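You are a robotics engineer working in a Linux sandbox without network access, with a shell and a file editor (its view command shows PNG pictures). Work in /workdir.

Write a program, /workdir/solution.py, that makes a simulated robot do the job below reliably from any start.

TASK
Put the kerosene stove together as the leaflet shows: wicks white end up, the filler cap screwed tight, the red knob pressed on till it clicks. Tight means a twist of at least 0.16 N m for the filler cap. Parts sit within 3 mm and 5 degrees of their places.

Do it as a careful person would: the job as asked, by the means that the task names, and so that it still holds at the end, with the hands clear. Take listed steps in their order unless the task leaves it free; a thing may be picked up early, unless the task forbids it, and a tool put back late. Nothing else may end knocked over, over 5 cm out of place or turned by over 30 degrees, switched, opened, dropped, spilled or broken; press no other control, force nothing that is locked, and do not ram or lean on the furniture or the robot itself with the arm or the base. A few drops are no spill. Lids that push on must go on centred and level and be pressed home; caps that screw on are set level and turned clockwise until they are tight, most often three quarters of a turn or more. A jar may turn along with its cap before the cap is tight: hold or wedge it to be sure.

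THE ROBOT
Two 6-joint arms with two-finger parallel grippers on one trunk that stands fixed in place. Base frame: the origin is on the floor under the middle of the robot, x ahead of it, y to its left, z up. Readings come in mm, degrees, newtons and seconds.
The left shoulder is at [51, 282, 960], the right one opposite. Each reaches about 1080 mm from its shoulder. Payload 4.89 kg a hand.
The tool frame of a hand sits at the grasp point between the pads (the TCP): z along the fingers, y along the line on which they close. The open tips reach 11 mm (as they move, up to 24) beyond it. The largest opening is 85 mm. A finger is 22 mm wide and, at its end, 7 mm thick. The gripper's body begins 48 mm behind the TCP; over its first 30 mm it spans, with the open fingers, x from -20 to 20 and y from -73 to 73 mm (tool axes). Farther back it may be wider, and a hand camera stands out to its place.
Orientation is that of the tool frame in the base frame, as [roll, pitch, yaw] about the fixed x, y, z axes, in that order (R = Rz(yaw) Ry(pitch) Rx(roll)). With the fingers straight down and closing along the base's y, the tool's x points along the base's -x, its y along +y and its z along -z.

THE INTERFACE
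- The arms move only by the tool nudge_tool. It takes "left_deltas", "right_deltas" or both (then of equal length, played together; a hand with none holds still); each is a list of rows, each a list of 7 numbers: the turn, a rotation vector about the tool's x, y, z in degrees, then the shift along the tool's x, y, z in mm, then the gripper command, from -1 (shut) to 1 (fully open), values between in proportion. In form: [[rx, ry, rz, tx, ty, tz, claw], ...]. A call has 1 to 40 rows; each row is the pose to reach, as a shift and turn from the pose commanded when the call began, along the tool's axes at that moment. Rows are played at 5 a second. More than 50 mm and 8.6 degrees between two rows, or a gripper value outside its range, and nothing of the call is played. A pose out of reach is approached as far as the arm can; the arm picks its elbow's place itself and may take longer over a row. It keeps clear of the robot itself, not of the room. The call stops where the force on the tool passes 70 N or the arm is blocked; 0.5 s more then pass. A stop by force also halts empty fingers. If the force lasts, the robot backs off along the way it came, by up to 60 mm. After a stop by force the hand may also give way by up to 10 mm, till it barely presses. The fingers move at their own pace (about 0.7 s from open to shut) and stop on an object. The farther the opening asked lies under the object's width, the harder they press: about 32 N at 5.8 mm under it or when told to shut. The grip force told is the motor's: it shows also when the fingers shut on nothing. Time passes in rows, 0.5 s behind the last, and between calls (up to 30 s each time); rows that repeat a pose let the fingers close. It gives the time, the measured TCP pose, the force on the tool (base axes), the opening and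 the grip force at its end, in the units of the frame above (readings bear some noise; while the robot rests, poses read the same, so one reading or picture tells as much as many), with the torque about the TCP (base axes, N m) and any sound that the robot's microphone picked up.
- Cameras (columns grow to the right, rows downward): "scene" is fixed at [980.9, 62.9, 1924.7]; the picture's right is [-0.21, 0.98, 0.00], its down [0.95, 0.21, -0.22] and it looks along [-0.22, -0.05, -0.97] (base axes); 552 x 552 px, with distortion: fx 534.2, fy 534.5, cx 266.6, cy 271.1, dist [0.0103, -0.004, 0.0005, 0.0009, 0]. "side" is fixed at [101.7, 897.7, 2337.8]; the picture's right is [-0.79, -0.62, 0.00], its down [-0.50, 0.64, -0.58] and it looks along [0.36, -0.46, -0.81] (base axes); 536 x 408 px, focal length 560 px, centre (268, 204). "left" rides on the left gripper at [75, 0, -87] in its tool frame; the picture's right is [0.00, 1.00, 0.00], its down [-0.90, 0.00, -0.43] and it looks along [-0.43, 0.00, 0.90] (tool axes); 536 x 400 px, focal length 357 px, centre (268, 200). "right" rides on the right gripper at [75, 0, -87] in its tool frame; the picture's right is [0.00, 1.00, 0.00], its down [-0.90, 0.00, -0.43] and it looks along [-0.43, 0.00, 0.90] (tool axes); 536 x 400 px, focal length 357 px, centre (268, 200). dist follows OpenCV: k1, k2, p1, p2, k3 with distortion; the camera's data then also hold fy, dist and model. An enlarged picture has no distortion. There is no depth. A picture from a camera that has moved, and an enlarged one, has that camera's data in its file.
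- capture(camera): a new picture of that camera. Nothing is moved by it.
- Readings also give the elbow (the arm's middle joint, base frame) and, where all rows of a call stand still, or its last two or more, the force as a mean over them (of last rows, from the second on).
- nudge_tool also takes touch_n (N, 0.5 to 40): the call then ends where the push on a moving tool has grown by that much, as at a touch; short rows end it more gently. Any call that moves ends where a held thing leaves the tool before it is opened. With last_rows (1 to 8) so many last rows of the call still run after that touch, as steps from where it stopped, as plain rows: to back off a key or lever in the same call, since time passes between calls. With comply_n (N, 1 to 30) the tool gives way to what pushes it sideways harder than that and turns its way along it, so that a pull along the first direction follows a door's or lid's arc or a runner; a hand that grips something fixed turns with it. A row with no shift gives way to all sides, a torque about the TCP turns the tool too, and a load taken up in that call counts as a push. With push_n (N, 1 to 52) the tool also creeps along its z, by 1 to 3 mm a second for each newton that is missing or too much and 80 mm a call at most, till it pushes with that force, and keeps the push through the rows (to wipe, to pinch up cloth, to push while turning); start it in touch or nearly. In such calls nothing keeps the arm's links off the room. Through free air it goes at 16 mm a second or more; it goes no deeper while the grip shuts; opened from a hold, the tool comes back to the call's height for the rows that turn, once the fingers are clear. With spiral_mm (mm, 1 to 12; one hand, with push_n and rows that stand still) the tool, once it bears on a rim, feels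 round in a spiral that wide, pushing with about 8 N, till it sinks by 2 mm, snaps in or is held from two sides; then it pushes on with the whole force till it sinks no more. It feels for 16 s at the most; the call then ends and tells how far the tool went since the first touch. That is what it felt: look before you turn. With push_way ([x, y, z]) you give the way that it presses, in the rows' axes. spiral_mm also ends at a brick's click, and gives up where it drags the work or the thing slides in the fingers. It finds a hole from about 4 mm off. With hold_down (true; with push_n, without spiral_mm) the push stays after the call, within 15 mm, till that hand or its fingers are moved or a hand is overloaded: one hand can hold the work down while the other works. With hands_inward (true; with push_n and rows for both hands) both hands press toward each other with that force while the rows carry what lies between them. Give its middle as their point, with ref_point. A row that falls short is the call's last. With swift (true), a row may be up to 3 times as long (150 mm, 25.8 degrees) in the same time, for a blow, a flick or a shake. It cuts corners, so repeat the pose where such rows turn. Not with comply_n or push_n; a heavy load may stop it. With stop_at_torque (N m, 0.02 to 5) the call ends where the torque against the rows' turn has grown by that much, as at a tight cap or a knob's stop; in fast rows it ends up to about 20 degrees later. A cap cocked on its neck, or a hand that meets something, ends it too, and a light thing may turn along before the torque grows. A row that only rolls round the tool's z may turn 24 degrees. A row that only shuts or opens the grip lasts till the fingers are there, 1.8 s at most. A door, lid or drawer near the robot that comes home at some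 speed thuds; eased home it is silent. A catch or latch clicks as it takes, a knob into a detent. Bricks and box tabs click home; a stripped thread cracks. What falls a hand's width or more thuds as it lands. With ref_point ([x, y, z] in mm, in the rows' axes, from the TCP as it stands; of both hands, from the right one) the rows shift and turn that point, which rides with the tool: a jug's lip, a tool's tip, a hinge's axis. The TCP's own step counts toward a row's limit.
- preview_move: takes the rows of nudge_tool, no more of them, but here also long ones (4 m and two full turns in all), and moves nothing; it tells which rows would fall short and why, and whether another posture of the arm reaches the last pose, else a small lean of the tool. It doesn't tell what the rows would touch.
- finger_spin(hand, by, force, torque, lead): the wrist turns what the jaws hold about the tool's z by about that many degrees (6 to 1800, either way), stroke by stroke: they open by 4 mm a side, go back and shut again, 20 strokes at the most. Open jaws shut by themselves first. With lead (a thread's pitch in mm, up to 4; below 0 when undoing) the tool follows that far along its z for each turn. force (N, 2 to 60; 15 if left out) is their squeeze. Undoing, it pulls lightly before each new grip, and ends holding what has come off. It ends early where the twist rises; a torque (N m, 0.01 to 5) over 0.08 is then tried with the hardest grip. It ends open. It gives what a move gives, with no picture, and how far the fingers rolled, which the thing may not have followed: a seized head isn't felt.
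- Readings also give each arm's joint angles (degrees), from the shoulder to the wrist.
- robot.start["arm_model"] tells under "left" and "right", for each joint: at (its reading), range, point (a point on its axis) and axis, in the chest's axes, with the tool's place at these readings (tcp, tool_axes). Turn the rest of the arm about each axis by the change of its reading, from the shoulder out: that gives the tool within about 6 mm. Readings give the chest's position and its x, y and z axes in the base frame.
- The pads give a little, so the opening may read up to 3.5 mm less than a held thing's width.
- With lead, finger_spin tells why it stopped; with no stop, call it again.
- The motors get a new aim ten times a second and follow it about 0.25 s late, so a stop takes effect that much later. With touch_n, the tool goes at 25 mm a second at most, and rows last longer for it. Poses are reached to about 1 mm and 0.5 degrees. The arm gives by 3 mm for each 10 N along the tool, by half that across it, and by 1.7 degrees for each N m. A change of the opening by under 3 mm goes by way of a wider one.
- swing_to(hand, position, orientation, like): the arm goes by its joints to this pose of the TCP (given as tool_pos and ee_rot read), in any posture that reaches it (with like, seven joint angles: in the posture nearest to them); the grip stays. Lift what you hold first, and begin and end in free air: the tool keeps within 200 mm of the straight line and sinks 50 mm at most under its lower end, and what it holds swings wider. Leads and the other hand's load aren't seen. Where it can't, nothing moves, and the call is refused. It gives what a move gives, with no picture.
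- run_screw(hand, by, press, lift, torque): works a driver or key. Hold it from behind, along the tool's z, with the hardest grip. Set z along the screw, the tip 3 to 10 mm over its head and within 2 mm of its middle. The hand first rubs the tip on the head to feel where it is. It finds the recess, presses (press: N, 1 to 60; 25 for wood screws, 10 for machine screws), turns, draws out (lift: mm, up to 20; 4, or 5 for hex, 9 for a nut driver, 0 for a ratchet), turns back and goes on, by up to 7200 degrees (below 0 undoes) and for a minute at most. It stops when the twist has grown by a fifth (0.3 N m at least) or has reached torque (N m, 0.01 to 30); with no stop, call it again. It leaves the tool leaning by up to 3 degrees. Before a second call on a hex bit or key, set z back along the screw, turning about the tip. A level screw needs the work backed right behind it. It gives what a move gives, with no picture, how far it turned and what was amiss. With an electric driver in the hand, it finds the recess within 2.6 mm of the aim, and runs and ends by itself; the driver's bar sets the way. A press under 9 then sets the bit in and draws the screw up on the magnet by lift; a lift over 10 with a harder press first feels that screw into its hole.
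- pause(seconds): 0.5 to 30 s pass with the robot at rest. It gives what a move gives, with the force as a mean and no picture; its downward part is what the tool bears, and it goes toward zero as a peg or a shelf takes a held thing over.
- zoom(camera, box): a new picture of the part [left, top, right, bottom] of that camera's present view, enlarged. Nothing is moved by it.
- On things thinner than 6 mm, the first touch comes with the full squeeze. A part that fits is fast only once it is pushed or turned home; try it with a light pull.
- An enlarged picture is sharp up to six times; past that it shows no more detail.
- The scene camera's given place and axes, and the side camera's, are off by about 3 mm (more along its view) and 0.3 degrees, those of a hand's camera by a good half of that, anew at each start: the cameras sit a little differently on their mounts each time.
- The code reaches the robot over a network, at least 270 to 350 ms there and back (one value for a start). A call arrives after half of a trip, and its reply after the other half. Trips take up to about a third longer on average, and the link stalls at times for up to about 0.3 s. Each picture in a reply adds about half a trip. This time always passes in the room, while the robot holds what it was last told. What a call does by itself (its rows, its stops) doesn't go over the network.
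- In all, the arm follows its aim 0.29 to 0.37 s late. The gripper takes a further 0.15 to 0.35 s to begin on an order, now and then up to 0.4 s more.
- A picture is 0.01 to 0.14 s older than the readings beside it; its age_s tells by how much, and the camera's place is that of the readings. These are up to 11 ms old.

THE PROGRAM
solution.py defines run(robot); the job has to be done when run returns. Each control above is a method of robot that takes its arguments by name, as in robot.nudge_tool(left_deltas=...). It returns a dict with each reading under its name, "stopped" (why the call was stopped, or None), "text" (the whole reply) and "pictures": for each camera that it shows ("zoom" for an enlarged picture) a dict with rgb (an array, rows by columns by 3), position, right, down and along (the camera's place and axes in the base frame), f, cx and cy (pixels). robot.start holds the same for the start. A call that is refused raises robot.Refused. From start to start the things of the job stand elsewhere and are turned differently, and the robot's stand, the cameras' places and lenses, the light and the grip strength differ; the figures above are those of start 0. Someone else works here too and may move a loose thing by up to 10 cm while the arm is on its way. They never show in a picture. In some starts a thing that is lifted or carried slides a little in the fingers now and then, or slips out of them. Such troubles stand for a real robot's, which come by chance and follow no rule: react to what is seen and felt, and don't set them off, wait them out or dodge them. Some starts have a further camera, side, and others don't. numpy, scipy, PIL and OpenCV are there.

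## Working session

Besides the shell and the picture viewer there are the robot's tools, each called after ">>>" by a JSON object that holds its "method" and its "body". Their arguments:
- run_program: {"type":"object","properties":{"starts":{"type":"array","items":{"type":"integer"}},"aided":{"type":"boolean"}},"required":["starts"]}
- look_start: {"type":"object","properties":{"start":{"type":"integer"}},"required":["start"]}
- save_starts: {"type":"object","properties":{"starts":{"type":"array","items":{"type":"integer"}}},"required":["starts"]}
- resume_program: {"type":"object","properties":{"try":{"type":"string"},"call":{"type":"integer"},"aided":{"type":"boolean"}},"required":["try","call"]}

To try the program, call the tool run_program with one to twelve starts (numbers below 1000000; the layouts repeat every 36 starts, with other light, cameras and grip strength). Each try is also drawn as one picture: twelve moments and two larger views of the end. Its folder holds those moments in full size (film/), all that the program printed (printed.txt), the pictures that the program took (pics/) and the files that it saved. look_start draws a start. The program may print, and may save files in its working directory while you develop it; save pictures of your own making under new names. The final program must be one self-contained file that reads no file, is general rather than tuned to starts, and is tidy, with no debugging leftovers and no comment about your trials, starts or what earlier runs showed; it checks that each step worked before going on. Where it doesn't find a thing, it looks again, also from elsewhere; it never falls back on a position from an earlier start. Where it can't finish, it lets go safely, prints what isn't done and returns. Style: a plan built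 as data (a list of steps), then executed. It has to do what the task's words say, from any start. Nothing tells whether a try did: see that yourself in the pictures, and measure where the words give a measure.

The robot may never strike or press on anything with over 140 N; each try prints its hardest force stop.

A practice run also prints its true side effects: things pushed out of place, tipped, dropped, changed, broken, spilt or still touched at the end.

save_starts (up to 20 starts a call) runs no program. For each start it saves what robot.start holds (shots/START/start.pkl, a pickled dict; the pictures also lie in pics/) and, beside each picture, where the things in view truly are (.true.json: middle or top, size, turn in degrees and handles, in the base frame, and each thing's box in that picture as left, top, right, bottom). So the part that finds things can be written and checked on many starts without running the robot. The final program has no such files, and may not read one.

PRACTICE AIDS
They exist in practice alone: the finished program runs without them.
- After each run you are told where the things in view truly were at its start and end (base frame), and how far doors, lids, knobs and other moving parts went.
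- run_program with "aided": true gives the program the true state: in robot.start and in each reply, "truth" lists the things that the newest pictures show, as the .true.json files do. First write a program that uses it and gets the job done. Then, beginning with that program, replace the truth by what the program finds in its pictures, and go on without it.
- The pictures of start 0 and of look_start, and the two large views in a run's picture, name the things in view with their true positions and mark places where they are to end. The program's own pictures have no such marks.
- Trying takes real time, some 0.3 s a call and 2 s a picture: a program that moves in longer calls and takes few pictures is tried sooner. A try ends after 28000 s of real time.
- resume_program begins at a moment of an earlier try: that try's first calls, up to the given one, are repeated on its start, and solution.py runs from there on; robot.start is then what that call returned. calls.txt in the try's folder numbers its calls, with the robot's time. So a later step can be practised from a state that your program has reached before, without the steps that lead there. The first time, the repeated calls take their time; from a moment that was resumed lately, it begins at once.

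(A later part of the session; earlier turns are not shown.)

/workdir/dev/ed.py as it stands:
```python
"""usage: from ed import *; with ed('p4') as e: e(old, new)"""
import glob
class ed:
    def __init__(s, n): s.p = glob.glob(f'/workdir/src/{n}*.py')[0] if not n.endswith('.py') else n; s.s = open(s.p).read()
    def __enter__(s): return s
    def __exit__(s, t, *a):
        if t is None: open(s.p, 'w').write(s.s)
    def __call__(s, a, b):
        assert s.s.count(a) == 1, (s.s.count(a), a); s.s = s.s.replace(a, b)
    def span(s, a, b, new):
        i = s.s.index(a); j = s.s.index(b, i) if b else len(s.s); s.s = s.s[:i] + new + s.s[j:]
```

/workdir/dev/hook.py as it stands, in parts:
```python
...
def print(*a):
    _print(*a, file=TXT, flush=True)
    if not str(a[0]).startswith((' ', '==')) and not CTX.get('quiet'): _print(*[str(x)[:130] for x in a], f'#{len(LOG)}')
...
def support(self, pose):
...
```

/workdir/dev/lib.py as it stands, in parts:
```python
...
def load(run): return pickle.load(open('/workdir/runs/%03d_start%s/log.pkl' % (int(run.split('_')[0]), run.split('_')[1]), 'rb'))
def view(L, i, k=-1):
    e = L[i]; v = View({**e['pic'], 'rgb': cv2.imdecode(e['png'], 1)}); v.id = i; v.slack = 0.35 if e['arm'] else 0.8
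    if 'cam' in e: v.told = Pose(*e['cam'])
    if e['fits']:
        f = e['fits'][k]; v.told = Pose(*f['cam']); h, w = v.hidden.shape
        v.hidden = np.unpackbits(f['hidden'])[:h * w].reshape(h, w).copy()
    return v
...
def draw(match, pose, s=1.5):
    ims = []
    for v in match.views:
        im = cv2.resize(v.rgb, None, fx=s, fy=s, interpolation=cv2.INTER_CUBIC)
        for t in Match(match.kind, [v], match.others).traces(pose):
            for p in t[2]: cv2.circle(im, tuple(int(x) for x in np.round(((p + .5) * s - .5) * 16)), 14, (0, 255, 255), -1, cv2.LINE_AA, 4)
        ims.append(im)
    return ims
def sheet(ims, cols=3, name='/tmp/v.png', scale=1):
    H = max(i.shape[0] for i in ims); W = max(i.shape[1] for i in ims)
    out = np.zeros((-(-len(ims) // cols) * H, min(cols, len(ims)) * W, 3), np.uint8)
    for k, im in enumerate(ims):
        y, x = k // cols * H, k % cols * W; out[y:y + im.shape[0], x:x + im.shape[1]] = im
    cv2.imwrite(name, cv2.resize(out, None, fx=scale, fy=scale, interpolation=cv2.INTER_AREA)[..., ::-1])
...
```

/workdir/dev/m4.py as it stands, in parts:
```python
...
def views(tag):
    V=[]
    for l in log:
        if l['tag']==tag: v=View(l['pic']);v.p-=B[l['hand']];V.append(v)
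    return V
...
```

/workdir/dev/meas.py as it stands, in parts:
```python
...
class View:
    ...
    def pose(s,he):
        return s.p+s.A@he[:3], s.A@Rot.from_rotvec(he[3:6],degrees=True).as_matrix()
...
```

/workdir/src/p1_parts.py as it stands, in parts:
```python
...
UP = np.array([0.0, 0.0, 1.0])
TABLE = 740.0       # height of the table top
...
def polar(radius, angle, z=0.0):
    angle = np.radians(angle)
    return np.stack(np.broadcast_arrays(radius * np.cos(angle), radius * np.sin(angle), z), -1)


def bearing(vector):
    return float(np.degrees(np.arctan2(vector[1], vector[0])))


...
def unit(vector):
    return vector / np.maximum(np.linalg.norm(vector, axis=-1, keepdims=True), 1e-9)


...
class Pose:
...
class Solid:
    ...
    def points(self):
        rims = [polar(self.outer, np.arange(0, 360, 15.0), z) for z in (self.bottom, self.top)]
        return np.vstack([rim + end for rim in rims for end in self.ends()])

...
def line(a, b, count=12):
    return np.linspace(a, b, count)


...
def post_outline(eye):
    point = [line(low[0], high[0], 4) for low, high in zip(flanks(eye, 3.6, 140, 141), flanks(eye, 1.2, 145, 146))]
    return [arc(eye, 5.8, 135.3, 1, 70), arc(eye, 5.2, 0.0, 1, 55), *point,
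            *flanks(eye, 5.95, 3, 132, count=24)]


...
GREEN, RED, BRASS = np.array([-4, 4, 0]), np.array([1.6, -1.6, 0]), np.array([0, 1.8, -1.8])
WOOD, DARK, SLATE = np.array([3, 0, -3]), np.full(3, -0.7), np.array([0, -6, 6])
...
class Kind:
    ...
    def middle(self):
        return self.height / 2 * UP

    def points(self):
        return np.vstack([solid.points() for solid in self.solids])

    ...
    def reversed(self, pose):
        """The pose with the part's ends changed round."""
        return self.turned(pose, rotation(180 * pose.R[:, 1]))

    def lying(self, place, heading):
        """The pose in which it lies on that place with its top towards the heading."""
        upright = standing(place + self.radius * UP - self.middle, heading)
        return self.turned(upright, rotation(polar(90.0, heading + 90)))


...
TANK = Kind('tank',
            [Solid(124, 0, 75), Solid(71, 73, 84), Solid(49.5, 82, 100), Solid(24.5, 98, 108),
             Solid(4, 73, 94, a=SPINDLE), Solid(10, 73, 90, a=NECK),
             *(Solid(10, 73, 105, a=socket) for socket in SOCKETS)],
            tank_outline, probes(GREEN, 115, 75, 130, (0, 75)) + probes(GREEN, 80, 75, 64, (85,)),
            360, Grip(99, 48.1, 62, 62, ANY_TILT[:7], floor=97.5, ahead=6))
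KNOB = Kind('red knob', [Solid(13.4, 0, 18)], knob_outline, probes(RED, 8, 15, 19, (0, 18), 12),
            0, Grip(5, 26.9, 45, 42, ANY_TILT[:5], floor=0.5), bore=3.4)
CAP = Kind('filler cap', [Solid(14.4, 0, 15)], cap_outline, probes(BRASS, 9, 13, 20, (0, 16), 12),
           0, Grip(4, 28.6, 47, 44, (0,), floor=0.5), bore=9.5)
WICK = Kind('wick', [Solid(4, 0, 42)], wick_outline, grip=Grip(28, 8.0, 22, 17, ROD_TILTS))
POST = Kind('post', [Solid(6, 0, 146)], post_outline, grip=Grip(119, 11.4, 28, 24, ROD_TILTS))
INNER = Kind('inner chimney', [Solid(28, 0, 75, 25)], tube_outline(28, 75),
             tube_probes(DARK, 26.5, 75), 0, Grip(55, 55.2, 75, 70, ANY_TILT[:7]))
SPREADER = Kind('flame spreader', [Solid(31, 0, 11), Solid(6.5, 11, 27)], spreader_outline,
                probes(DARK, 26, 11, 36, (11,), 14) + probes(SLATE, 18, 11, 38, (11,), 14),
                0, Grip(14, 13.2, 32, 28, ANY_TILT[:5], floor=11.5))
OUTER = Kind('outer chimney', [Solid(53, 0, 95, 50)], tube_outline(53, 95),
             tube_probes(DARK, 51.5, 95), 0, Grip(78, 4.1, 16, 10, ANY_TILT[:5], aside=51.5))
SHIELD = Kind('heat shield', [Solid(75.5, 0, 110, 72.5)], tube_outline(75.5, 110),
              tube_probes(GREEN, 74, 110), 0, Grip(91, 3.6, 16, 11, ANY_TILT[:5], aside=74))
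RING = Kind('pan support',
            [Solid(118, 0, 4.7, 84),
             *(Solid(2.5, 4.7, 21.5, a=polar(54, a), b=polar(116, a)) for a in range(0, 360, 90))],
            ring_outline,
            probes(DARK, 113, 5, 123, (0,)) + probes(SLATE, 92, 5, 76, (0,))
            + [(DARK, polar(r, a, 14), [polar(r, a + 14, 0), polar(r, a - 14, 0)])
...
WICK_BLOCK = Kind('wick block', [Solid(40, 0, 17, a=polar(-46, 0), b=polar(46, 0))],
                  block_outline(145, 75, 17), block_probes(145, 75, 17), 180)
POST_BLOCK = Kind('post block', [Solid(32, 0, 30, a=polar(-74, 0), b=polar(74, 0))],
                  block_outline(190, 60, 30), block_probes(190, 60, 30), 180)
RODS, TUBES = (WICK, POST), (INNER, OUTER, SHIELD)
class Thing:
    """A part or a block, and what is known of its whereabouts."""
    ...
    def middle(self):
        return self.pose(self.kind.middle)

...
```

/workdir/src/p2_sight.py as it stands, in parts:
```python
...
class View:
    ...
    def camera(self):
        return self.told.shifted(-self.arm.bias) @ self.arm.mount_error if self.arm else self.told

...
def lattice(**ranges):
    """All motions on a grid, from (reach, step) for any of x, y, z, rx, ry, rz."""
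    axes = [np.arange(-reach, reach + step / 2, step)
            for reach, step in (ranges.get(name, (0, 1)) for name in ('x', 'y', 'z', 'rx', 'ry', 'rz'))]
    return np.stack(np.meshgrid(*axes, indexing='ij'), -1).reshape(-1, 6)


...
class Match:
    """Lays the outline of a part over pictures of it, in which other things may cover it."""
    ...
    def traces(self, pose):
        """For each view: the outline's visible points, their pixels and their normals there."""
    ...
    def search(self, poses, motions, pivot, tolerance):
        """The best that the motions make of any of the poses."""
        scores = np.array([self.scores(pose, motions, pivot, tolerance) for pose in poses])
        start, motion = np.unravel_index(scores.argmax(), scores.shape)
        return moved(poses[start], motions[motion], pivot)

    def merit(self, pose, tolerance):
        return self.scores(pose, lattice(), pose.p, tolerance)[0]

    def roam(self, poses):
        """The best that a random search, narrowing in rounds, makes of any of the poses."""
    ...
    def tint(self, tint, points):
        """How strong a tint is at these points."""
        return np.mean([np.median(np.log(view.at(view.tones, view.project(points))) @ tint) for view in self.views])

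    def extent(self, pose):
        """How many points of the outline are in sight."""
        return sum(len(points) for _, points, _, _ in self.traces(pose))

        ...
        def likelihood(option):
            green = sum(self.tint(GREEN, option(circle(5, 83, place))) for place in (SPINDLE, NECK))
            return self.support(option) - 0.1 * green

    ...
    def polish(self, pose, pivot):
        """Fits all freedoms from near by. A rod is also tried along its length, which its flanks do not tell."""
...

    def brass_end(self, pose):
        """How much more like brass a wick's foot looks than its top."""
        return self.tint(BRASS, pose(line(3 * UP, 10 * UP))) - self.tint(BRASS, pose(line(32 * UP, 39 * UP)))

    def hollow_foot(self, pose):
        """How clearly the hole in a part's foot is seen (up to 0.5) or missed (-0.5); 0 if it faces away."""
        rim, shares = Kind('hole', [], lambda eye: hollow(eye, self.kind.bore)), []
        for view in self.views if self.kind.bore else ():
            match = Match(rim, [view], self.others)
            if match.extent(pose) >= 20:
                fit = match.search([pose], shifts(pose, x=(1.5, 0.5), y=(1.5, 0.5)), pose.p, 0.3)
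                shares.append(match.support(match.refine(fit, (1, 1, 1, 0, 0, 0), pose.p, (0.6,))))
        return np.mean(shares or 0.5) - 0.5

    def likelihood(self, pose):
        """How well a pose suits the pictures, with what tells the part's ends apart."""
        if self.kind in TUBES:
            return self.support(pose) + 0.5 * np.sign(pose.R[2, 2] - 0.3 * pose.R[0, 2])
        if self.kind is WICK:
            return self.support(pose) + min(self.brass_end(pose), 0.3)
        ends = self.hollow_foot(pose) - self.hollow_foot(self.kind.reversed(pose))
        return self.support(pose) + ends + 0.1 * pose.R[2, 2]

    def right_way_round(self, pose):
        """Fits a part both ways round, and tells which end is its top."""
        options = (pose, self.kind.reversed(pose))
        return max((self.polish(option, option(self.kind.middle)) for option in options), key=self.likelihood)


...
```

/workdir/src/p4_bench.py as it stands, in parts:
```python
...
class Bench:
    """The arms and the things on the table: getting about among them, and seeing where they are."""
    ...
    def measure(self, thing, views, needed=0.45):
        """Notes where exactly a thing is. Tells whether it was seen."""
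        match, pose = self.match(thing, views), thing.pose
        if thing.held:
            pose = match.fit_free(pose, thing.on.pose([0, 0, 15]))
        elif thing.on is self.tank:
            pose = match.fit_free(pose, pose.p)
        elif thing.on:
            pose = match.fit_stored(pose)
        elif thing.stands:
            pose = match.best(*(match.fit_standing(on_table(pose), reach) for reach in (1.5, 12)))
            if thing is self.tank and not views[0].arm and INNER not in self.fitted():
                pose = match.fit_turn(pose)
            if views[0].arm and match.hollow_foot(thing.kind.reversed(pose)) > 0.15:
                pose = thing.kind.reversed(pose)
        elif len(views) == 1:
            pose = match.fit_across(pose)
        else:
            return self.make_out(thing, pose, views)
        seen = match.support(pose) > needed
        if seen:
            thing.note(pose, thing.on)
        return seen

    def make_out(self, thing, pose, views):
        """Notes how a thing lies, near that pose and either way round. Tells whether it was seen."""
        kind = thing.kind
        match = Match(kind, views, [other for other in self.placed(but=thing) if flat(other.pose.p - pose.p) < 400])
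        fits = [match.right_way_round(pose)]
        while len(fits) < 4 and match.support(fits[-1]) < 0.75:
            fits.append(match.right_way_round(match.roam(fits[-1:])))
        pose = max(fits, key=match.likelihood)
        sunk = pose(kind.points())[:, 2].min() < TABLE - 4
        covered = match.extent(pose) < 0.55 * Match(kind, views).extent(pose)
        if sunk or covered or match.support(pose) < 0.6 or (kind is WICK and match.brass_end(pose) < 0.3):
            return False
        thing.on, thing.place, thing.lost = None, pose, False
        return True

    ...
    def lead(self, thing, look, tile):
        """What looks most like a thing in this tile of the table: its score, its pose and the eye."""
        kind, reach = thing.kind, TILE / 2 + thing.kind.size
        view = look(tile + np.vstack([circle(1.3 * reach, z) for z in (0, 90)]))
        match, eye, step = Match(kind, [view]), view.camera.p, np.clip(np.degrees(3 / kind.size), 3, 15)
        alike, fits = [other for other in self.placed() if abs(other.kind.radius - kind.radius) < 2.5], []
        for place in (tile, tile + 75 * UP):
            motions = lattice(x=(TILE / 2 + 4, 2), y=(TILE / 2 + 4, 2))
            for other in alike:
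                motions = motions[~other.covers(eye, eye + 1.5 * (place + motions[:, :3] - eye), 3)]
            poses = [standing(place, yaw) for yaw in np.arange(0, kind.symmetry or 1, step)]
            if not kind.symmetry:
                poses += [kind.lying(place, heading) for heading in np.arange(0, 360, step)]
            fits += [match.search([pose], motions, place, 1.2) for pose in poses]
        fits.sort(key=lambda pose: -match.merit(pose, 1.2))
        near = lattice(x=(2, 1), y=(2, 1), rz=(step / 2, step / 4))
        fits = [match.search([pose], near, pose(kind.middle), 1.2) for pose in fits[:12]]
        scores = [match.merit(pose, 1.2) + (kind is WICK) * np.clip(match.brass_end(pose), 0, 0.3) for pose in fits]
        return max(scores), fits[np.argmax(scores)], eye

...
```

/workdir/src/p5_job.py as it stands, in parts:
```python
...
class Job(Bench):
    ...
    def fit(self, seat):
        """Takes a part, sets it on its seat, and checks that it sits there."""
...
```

View /tmp/v.png

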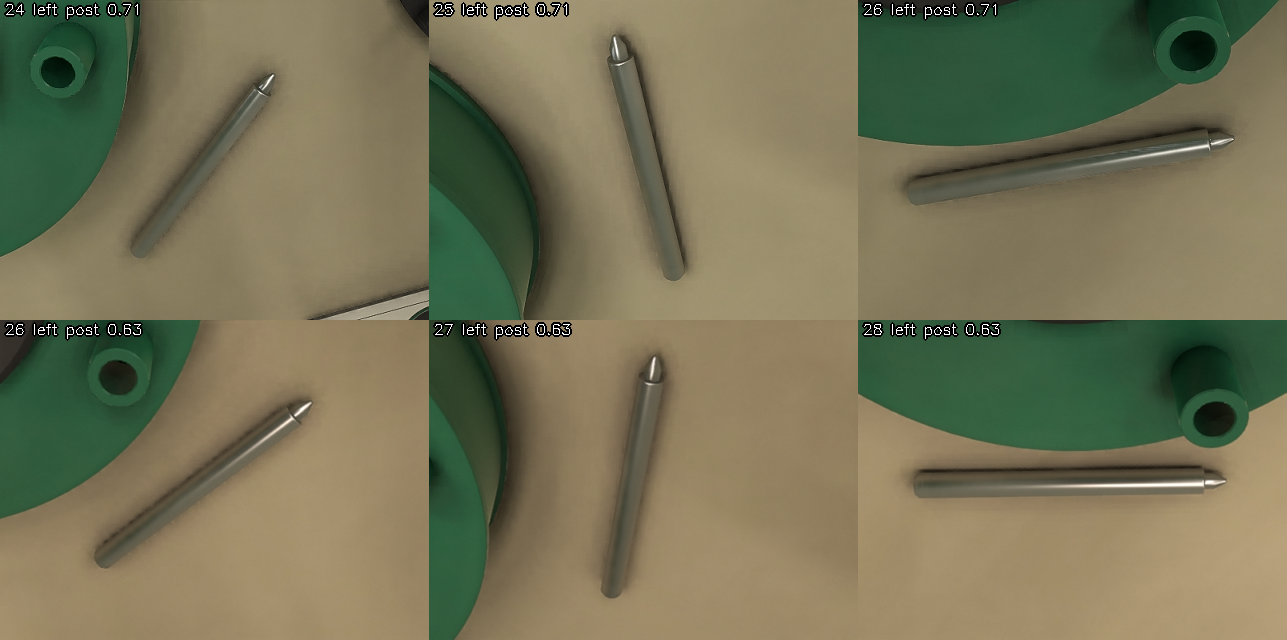

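```bash
cd /workdir/dev; cat > /tmp/a.py <<'E'
import sys; sys.path.insert(0,'/workdir/dev')
from lib import *
def grey(views,pose):
    out=[]
    for v in views:
        m=Match(POST,[v]); across=unit(np.cross(pose.R[:,2],v.camera.p-pose.p)); axis=pose(line(10*UP,130*UP))
        t=[m.tint(WOOD,axis+k*across) for k in (-11,0,11)]
        out.append(min(abs(t[0]-t[1]),abs(t[2]-t[1])))
    return np.round(out,2), round(float(np.mean(out)),2)
for run in ('41_4','40_4','40_6'):
  L=load(run); done=set()
  for i,e in enumerate(L):
    fs=[f for f in e['fits'] if f['kind']=='post' and len(f['views'])==3 and f['views'][0]==i]
    if fs:
        f=max(fs,key=lambda f:f['s']); P=Pose(f['p'],f['R']); vs=[view(L,j) for j in f['views']]
        if f['s']>0.5: print(run,f['views'],round(f['s'],2),P(POST.middle).round(0),round(P.lean),*grey(vs,P))
  del L
E
python /tmp/a.py
```

```text
41_4 [24, 25, 26] 0.68 [686.  91. 747.] 90 [0.34 0.37 0.33] 0.35
41_4 [49, 50, 51] 0.51 [693.  91. 728.] 107 [0.28 0.26 0.13] 0.23
41_4 [52, 53, 54] 0.55 [701. 279. 758.] 84 [0.   0.01 0.01] 0.01
41_4 [55, 56, 57] 0.58 [702. 278. 749.] 85 [0.01 0.   0.01] 0.01
41_4 [67, 68, 69] 0.58 [689.  91. 737.] 97 [0.31 0.29 0.13] 0.24
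41_4 [73, 74, 75] 0.82 [646. 339. 740.] 90 [0.05 0.04 0.  ] 0.03
41_4 [92, 93, 94] 0.52 [1114.  239.  751.] 90 [0.01 0.01 0.  ] 0.01
41_4 [95, 96, 97] 0.83 [ 721. -251.  753.] 90 [0.   0.06 0.07] 0.04
41_4 [98, 99, 100] 0.66 [ 733. -256.  761.] 89 [0.01 0.01 0.01] 0.01
41_4 [101, 102, 103] 0.77 [ 723. -252.  752.] 93 [0.08 0.11 0.05] 0.08
41_4 [127, 128, 129] 0.64 [ 721. -253.  757.] 87 [0.01 0.05 0.08] 0.05
41_4 [130, 131, 132] 0.69 [ 723. -273.  756.] 89 [0.03 0.1  0.06] 0.06
41_4 [156, 157, 158] 0.68 [ 724. -269.  754.] 90 [0.07 0.1  0.08] 0.08
41_4 [171, 172, 173] 0.53 [ 729. -270.  740.] 99 [0.05 0.08 0.05] 0.06
41_4 [196, 197, 198] 0.77 [687.  91. 745.] 90 [0.32 0.34 0.3 ] 0.32
41_4 [199, 200, 201] 0.62 [687.  91. 746.] 89 [0.31 0.34 0.31] 0.32
40_4 [24, 25, 26] 0.71 [983. 136. 747.] 90 [0.28 0.27 0.32] 0.29
40_4 [52, 53, 54] 0.54 [1105.  401.  748.] 89 [0.02 0.01 0.01] 0.02
40_4 [67, 68, 69] 0.56 [1114.  248.  750.] 88 [0.   0.01 0.01] 0.01
40_4 [70, 71, 72] 0.51 [1102.  404.  752.] 84 [0.02 0.01 0.01] 0.01
40_4 [73, 74, 75] 0.71 [989. 130. 748.] 101 [0.09 0.23 0.  ] 0.11
40_4 [98, 99, 100] 0.66 [706. 274. 733.] 90 [0.   0.08 0.01] 0.03
40_4 [159, 160, 161] 0.53 [1114.  533.  723.] 107 [0.02 0.   0.01] 0.01
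40_4 [162, 163, 164] 0.57 [1128.  242.  734.] 102 [0. 0. 0.] 0.0
40_6 [26, 27, 28] 0.63 [995.  70. 743.] 91 [0.3  0.24 0.29] 0.28
40_6 [75, 76, 77] 0.55 [915. -33. 792.] 45 [0.03 0.01 0.24] 0.1
40_6 [97, 98, 99] 0.52 [1123.  334.  749.] 89 [0.   0.01 0.02] 0.01
40_6 [139, 140, 141] 0.83 [ 758. -237.  754.] 89 [0.05 0.17 0.13] 0.12
40_6 [161, 162, 163] 0.76 [748. 363. 767.] 90 [0.05 0.03 0.01] 0.03
```

```bash
cd /workdir; cp -r src old/src_v5; cat > /tmp/e.py <<'E'
import sys; sys.path.insert(0,'/workdir/dev')
from ed import *
with ed('p2') as e:
    e.span('    def brass_end(self', '    def hollow_foot', '''    def fit_lying(self, pose):
        """Fits a part that lies flat on the table, about where that pose has it."""
        place = np.array([*pose(self.kind.middle)[:2], TABLE])
        motions = lattice(x=(16, 1), y=(16, 1), rz=(6, 1.5))
        return self.search([self.kind.lying(place, bearing(pose.R[:, 2]))], motions, place, 0.6)

    def rod_colour(self, pose):
        """How well the colours suit a rod, up to 0.3: a wick's foot is brass, a post is unlike either side."""
        axis, score = pose(line(3 * UP, 39 * UP, 36)), 0.3
        if self.kind is WICK:
            score = self.tint(BRASS, axis[:8]) - self.tint(BRASS, axis[-8:])
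        elif self.kind is POST:
            axis, across = pose(line(10 * UP, 130 * UP)), unit(np.cross(pose.R[:, 2], self.views[0].told.p - pose.p))
            score = 1.8 * min(abs(self.tint(WOOD, axis + side * across) - self.tint(WOOD, axis)) for side in (11, -11))
        return min(score, 0.3)

''')
    e("return self.support(pose) + min(self.brass_end(pose), 0.3)", "return self.support(pose) + self.rod_colour(pose)")
    e("        if self.kind is WICK:\n            return self.support(pose) + self.rod", "        if self.kind in RODS:\n            return self.support(pose) + self.rod")
with ed('p4') as e:
    e.span("        fits = [match.right_way_round(pose)]", "        thing.on, thing.place, thing.lost = None, pose, False", '''        starts = [pose, match.fit_lying(pose)] if kind in RODS and pose.lean > 55 else [pose]
        fits = [match.right_way_round(start) for start in starts]
        while len(fits) < 5 and max(map(match.support, fits)) < 0.75:
            fits.append(match.right_way_round(match.roam(fits[:1] + fits[-1:])))
        pose = max(fits, key=lambda fit: match.likelihood(fit) - sunk(fit))
        covered = match.extent(pose) < 0.55 * Match(kind, views).extent(pose)
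        if sunk(pose) or covered or match.support(pose) < 0.6 or match.rod_colour(pose) < 0.3:
            return False
''')
    e('''Tells whether it was seen."""
        kind = thing.kind
        match = Match(kind, views, [''', '''Tells whether it was seen."""
        def sunk(fit):
            return fit(kind.points())[:, 2].min() < TABLE - 4

        kind = thing.kind
        match = Match(kind, views, [''')
    e("scores = [match.merit(pose, 1.2) + (kind is WICK) * np.clip(match.brass_end(pose), 0, 0.3) for pose in fits]",
      "scores = [match.merit(pose, 1.2) + (kind in RODS) * max(match.rod_colour(pose), 0) for pose in fits]")
E
python /tmp/e.py; grep -n "brass_end" src/*; cat > /tmp/a.py <<'E'
import sys,time; sys.path.insert(0,'/workdir/dev')
from lib import *
K={k.name:k for k in (TANK,SHIELD,RING,WICK_BLOCK,POST_BLOCK,KNOB,CAP,SPREADER,OUTER,INNER,WICK,POST)}
for run,ids in (('41_4',[24,49,67,73,95,98,101,127,159,196,199]),('40_4',[24,55,73,98]),('40_6',[26,139,161])):
  L=load(run)
  for i in ids:
    e=L[i]; fs=[f for f in e['fits'] if f['kind']=='post']; f=fs[0]; P=Pose(f['p'],f['R']); vs=[view(L,j) for j in f['views']]
    b=Bench.__new__(Bench); b.things=[Thing(K[n],Pose(p,R)) for n,p,R in e['things'] if not (n=='post' and R[2,2]<0.9)]
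    t=Thing(POST); t0=time.time(); r=b.make_out(t,P,vs)
    print(run,i,P(POST.middle).round(0),round(P.lean),'->',r,r and (t.middle.round(1),round(t.pose.lean,1),round(bearing(t.pose.R[:,2])),round(Match(POST,vs).support(t.pose),2)),round(time.time()-t0))
  del L
E
python /tmp/a.py
```

```text
41_4 24 [687.  91. 747.] 90 -> True (array([686.5,  90.9, 746.9]), 89.5, -116, np.float64(0.68)) 7
41_4 49 [693.  91. 728.] 107 -> True (array([686.8,  90.8, 745.1]), 90.8, -115, np.float64(0.75)) 2
41_4 67 [694.  91. 726.] 103 -> False False 7
41_4 73 [645. 328. 741.] 93 -> False False 1
41_4 95 [ 733. -252.  760.] 88 -> False False 2
41_4 98 [ 733. -253.  761.] 88 -> False False 2
41_4 101 [ 733. -255.  758.] 90 -> False False 3
41_4 127 [ 732. -252.  763.] 90 -> False False 5
41_4 159 [684.  86. 736.] 102 -> False False 7
41_4 196 [692.  90. 731.] 105 -> False False 7
41_4 199 [687.  91. 746.] 89 -> True (array([686.6,  91.2, 746.5]), 89.2, -116, np.float64(0.71)) 7
40_4 24 [983. 137. 747.] 90 -> True (array([983.5, 135.8, 746.8]), 90.0, -51, np.float64(0.72)) 7
40_4 55 [978. 151. 777.] 97 -> False False 1
40_4 73 [974. 153. 780.] 97 -> False False 1
40_4 98 [700. 282. 773.] 88 -> False False 9
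40_6 26 [990.  72. 747.] 90 -> True (array([991.6,  71. , 747.2]), 89.8, 111, np.float64(0.75)) 4
40_6 139 [ 758. -237.  754.] 89 -> False False 2
40_6 161 [751. 374. 767.] 89 -> False False 7
```

```bash
cd /workdir; cat > /tmp/a.py <<'E'
import sys,time; sys.path.insert(0,'/workdir/dev')
from lib import *
K={k.name:k for k in (TANK,SHIELD,RING,WICK_BLOCK,POST_BLOCK,KNOB,CAP,SPREADER,OUTER,INNER,WICK,POST)}
ims=[]
def d(m,P): return f'{P(POST.middle).round(1)} lean {P.lean:.0f} to {bearing(P.R[:,2]):.0f} s {m.support(P):.2f} merit {m.merit(P,0.6):.2f} col {m.rod_colour(P):.2f}'
for run,ids in (('41_4',[67,159,196]),('40_4',[55,73])):
  L=load(run)
  for i in ids:
    e=L[i]; fs=[f for f in e['fits'] if f['kind']=='post']; f=fs[0]; P=Pose(f['p'],f['R']); vs=[view(L,j) for j in f['views']]
    things=[Thing(K[n],Pose(p,R)) for n,p,R in e['things'] if not (n=='post' and R[2,2]<0.9)]
    m=Match(POST,vs,things); Q=m.fit_lying(P); R=m.right_way_round(Q)
    print(run,i,d(m,P),'\n   ',d(m,Q),'\n   ',d(m,R))
    if i in (67,196,55): ims+=draw(m,R,0.8)
  del L
sheet(ims)
E
python /tmp/a.py
```

```text
41_4 67 [693.6  91.  726.1] lean 103 to -110 s 0.43 merit 0.73 col 0.30 
    [683.6  92.  746. ] lean 90 to -115 s 0.23 merit 0.66 col 0.19 
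    [682.4  92.7 746.9] lean 90 to -115 s 0.32 merit 0.62 col 0.01
41_4 159 [683.9  86.  736.4] lean 102 to 60 s 0.35 merit 0.60 col 0.08 
    [689.9  90.  746. ] lean 90 to 64 s 0.32 merit 0.65 col 0.30 
    [690.   89.4 747.2] lean 90 to -116 s 0.60 merit 0.64 col 0.09
41_4 196 [691.8  89.9 731.4] lean 105 to -110 s 0.47 merit 0.68 col 0.30 
    [694.8  87.9 746. ] lean 90 to -108 s 0.33 merit 0.63 col 0.11 
    [694.5  87.6 747.4] lean 89 to -108 s 0.38 merit 0.62 col 0.07
40_4 55 [978.4 150.6 776.6] lean 97 to -51 s 0.32 merit 0.39 col 0.11 
    [983.4 136.6 746. ] lean 90 to -51 s 0.64 merit 0.66 col 0.05 
    [983.2 136.6 746.6] lean 89 to 129 s 0.81 merit 0.71 col 0.09
40_4 73 [974.5 152.5 780. ] lean 97 to -52 s 0.28 merit 0.34 col 0.13 
    [981.5 138.5 746. ] lean 90 to -51 s 0.65 merit 0.62 col 0.04 
    [981.  138.6 746.7] lean 91 to -51 s 0.76 merit 0.64 col 0.03
```

View /tmp/v.png

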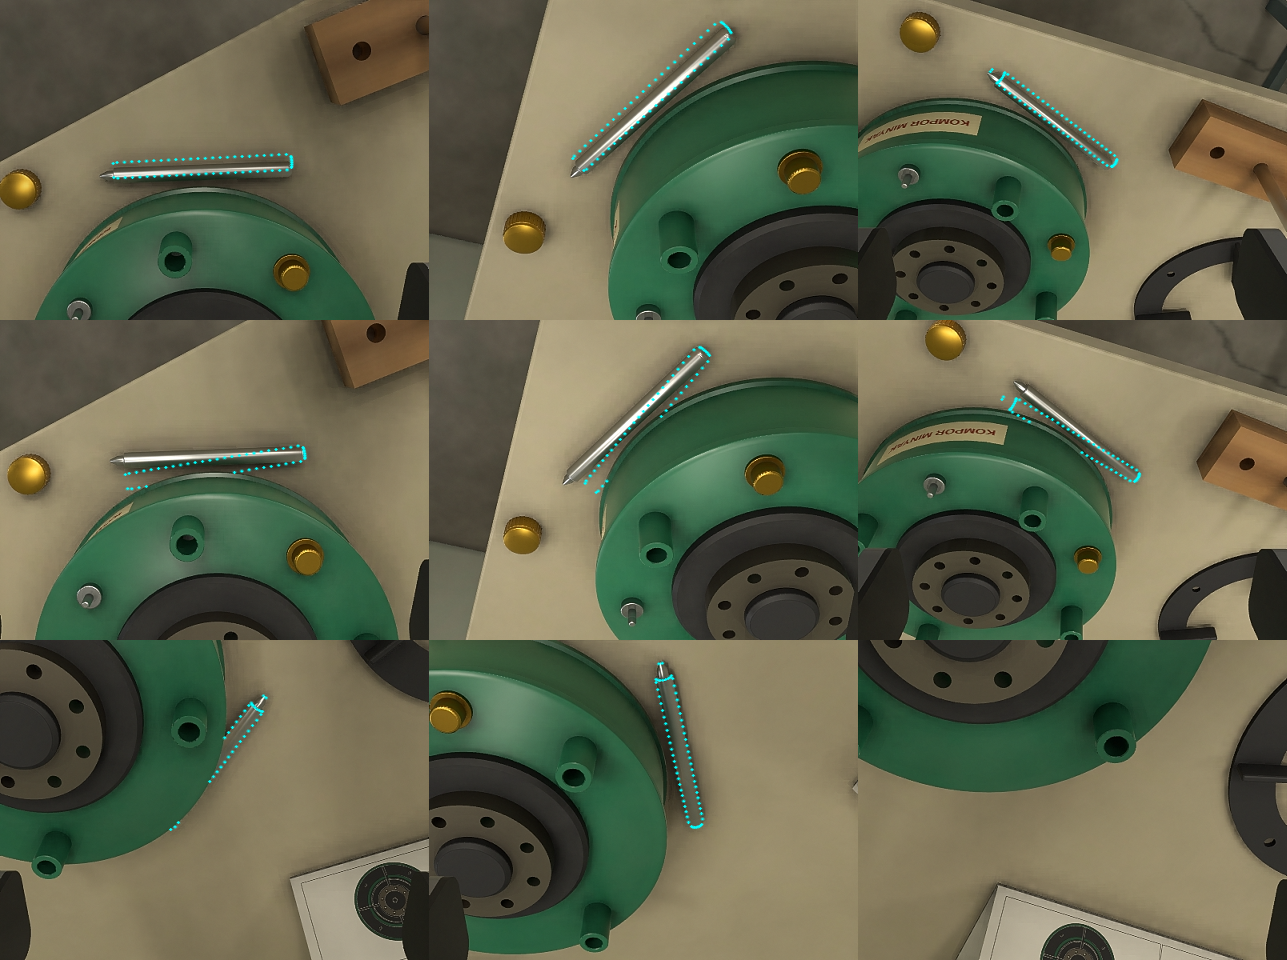

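```bash
cd /workdir; cat > /tmp/e.py <<'E'
import sys; sys.path.insert(0,'/workdir/dev')
from ed import *
with ed('p2') as e:
    e.span('    def fit_lying(self', '    def hollow_foot', '''    def fit_lying(self, pose):
        """Fits a rod that lies flat on the table near that pose. Many places are tried, as its gleam misleads."""
        place, heading = np.array([*pose(self.kind.middle)[:2], TABLE]), bearing(pose.R[:, 2])
        near, fits = lattice(x=(1.5, 0.5), y=(1.5, 0.5), rz=(1, 0.5)), []
        for aside, turn in product(range(-15, 16, 3), np.arange(-10, 11, 2.5)):
            start = self.kind.lying(place + polar(aside, heading + 90), heading + turn)
            fits.append(self.search([start], near, start(self.kind.middle), 0.4))
        return max(fits, key=self.likelihood)

    def rod_colour(self, pose):
        """How well the colours suit a rod, up to 0.3: a wick's foot is brass, a post is unlike either side."""
        scores, weights = [0.0], [1]
        for view, points, _, _ in self.traces(pose):
            tint, across = Match(self.kind, [view]).tint, 11 * unit(np.cross(pose.R[:, 2], view.told.p - pose.p))
            if self.kind is WICK:
                scores.append(tint(BRASS, pose(line(3 * UP, 10 * UP))) - tint(BRASS, pose(line(32 * UP, 39 * UP))))
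            else:
                axis = pose(points * UP)
                scores.append(1.8 * min(abs(tint(WOOD, axis + aside) - tint(WOOD, axis)) for aside in (across, -across)))
            weights.append(len(points))
        return min(np.average(scores, weights=weights), 0.3)

''')
with ed('p4') as e:
    e("if sunk(pose) or covered or match.support(pose) < 0.6 or match.rod_colour(pose) < 0.3:", "if sunk(pose) or covered or match.support(pose) < 0.6 or (kind in RODS and match.rod_colour(pose) < 0.3):")
    e("scores = [match.merit(pose, 1.2) + (kind in RODS) * max(match.rod_colour(pose), 0) for pose in fits]",
      "scores = [match.merit(pose, 1.2) + (kind in RODS and max(match.rod_colour(pose), 0)) for pose in fits]")
E
python /tmp/e.py; cat > /tmp/a.py <<'E'
import sys,time; sys.path.insert(0,'/workdir/dev')
from lib import *
K={k.name:k for k in (TANK,SHIELD,RING,WICK_BLOCK,POST_BLOCK,KNOB,CAP,SPREADER,OUTER,INNER,WICK,POST)}
for run,ids in (('41_4',[24,49,67,73,95,98,101,127,159,196,199]),('40_4',[24,55,73,98]),('40_6',[26,139,161])):
  L=load(run)
  for i in ids:
    e=L[i]; fs=[f for f in e['fits'] if f['kind']=='post']; f=fs[0]; P=Pose(f['p'],f['R']); vs=[view(L,j) for j in f['views']]
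    b=Bench.__new__(Bench); b.things=[Thing(K[n],Pose(p,R)) for n,p,R in e['things'] if not (n=='post' and R[2,2]<0.9)]
    t=Thing(POST); t0=time.time(); r=b.make_out(t,P,vs)
    print(run,i,P(POST.middle).round(0),round(P.lean),'->',r,r and (t.middle.round(1),round(t.pose.lean,1),round(bearing(t.pose.R[:,2])),round(Match(POST,vs).support(t.pose),2)),round(time.time()-t0))
  del L
E
python /tmp/a.py
```

```text
41_4 24 [687.  91. 747.] 90 -> True (array([686.5,  90.9, 746.9]), 89.5, -116, np.float64(0.68)) 16
41_4 49 [693.  91. 728.] 107 -> True (array([687.3,  91.5, 744.8]), 90.0, -115, np.float64(0.77)) 10
41_4 67 [694.  91. 726.] 103 -> True (array([687.4,  91.4, 744.7]), 89.8, -116, np.float64(0.7)) 17
41_4 73 [645. 328. 741.] 93 -> False False 8
41_4 95 [ 733. -252.  760.] 88 -> False False 13
41_4 98 [ 733. -253.  761.] 88 -> False False 19
41_4 101 [ 733. -255.  758.] 90 -> False False 17
41_4 127 [ 732. -252.  763.] 90 -> False False 18
41_4 159 [684.  86. 736.] 102 -> True (array([687.5,  91.4, 744.3]), 89.4, -116, np.float64(0.73)) 17
41_4 196 [692.  90. 731.] 105 -> True (array([687. ,  91.2, 744.9]), 89.9, -116, np.float64(0.77)) 13
41_4 199 [687.  91. 746.] 89 -> True (array([686.6,  91.2, 746.5]), 89.2, -116, np.float64(0.71)) 25
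40_4 24 [983. 137. 747.] 90 -> True (array([983.5, 135.8, 746.8]), 90.0, -51, np.float64(0.72)) 17
40_4 55 [978. 151. 777.] 97 -> False False 15
40_4 73 [974. 153. 780.] 97 -> False False 14
40_4 98 [700. 282. 773.] 88 -> False False 16
40_6 26 [990.  72. 747.] 90 -> True (array([995.1,  69.8, 743.2]), 90.7, -69, np.float64(0.63)) 20
40_6 139 [ 758. -237.  754.] 89 -> False False 7
40_6 161 [751. 374. 767.] 89 -> False False 12
```

```bash
cd /workdir; cat > /tmp/a.py <<'E'
import sys,time; sys.path.insert(0,'/workdir/dev')
from lib import *
K={k.name:k for k in (TANK,SHIELD,RING,WICK_BLOCK,POST_BLOCK,KNOB,CAP,SPREADER,OUTER,INNER,WICK,POST)}
ims=[]
for run,ids in (('41_4',[(24,[686.8,91.2,745.5],-116),(67,[686.8,91.2,745.5],-116),(196,[686.8,91.2,745.5],-116),(199,[686.8,91.2,745.5],-116)]),('40_4',[(24,[983.5,135.8,746],-51),(55,[983.5,135.8,746],-51),(73,[983.5,135.8,746],-51)]),('40_6',[(26,[992.6,70.7,746],111)])):
  L=load(run)
  for i,p,h in ids:
    e=L[i]; f=[f for f in e['fits'] if f['kind']=='post'][0]; vs=[view(L,j) for j in f['views']]
    things=[Thing(K[n],Pose(p,R)) for n,p,R in e['things'] if not (n=='post' and R[2,2]<0.9)]
    m=Match(POST,vs,things); P=m.fit_lying(POST.lying(np.array([*p[:2],TABLE]),h)); out=[]
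    for Q in (P,POST.reversed(P)):
        Q=m.polish(Q,Q(POST.middle))
        ends=Match(Kind('ends',POST.solids,lambda eye: post_outline(eye)[:4]),vs,things)
        side=lambda z:np.mean([abs(m.tint(WOOD,Q(line(z*UP,(z+5)*UP,6))+k*4.3*unit(np.cross(Q.R[:,2],UP)))-m.tint(WOOD,Q(line(z*UP,(z+5)*UP,6))+k*11*unit(np.cross(Q.R[:,2],UP)))) for k in (1,-1)])
        out.append(f'to {bearing(Q.R[:,2]):.0f} {Q(POST.middle).round(1)} s {m.support(Q):.2f} ends {ends.support(Q):.2f} {ends.merit(Q,0.4):.2f} side {side(2)-side(139):.2f} col {m.rod_colour(Q):.2f}')
        if run=='40_6': ims+=draw(m,Q,0.9)
    print(run,i,*out,sep='\n    ')
  del L
sheet(ims)
E
python /tmp/a.py
```

```text
41_4
    24
    to -116 [686.8  91.2 746.5] s 0.70 ends 0.63 0.50 side 0.09 col 0.30
    to 65 [686.9  91.7 746.7] s 0.51 ends 0.16 0.02 side -0.08 col 0.30
41_4
    67
    to -116 [687.2  91.3 745. ] s 0.70 ends 0.45 0.33 side 0.08 col 0.30
    to 65 [687.2  91.5 745.8] s 0.62 ends 0.18 -0.01 side -0.08 col 0.30
41_4
    196
    to -115 [686.8  90.7 745. ] s 0.76 ends 0.34 0.20 side 0.07 col 0.30
    to 64 [687.2  91.  744.2] s 0.68 ends 0.18 0.04 side -0.07 col 0.30
41_4
    199
    to -116 [686.5  91.1 746.6] s 0.70 ends 0.50 0.42 side 0.09 col 0.30
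    to 64 [686.6  91.5 747.1] s 0.53 ends 0.16 -0.03 side -0.08 col 0.30
40_4
    24
    to -51 [983.5 135.8 746.9] s 0.71 ends 0.33 0.32 side -0.09 col 0.30
    to 130 [983.1 136.4 746.8] s 0.66 ends 0.46 0.53 side 0.10 col 0.30
40_4
    55
    to -51 [984.1 135.2 744.7] s 0.74 ends 0.35 0.37 side -0.17 col 0.30
    to 129 [983.2 136.5 746.5] s 0.80 ends 0.62 0.62 side 0.05 col 0.30
40_4
    73
    to -51 [991.9 125.2 744.9] s 0.76 ends 0.40 0.39 side -0.05 col 0.30
    to 130 [983.6 135.7 748.1] s 0.71 ends 0.41 0.25 side -0.07 col 0.30
40_6
    26
    to 111 [991.6  71.  747.2] s 0.76 ends 0.57 0.58 side 0.10 col 0.30
    to -69 [991.9  70.3 747.2] s 0.70 ends 0.17 0.20 side -0.09 col 0.30
```

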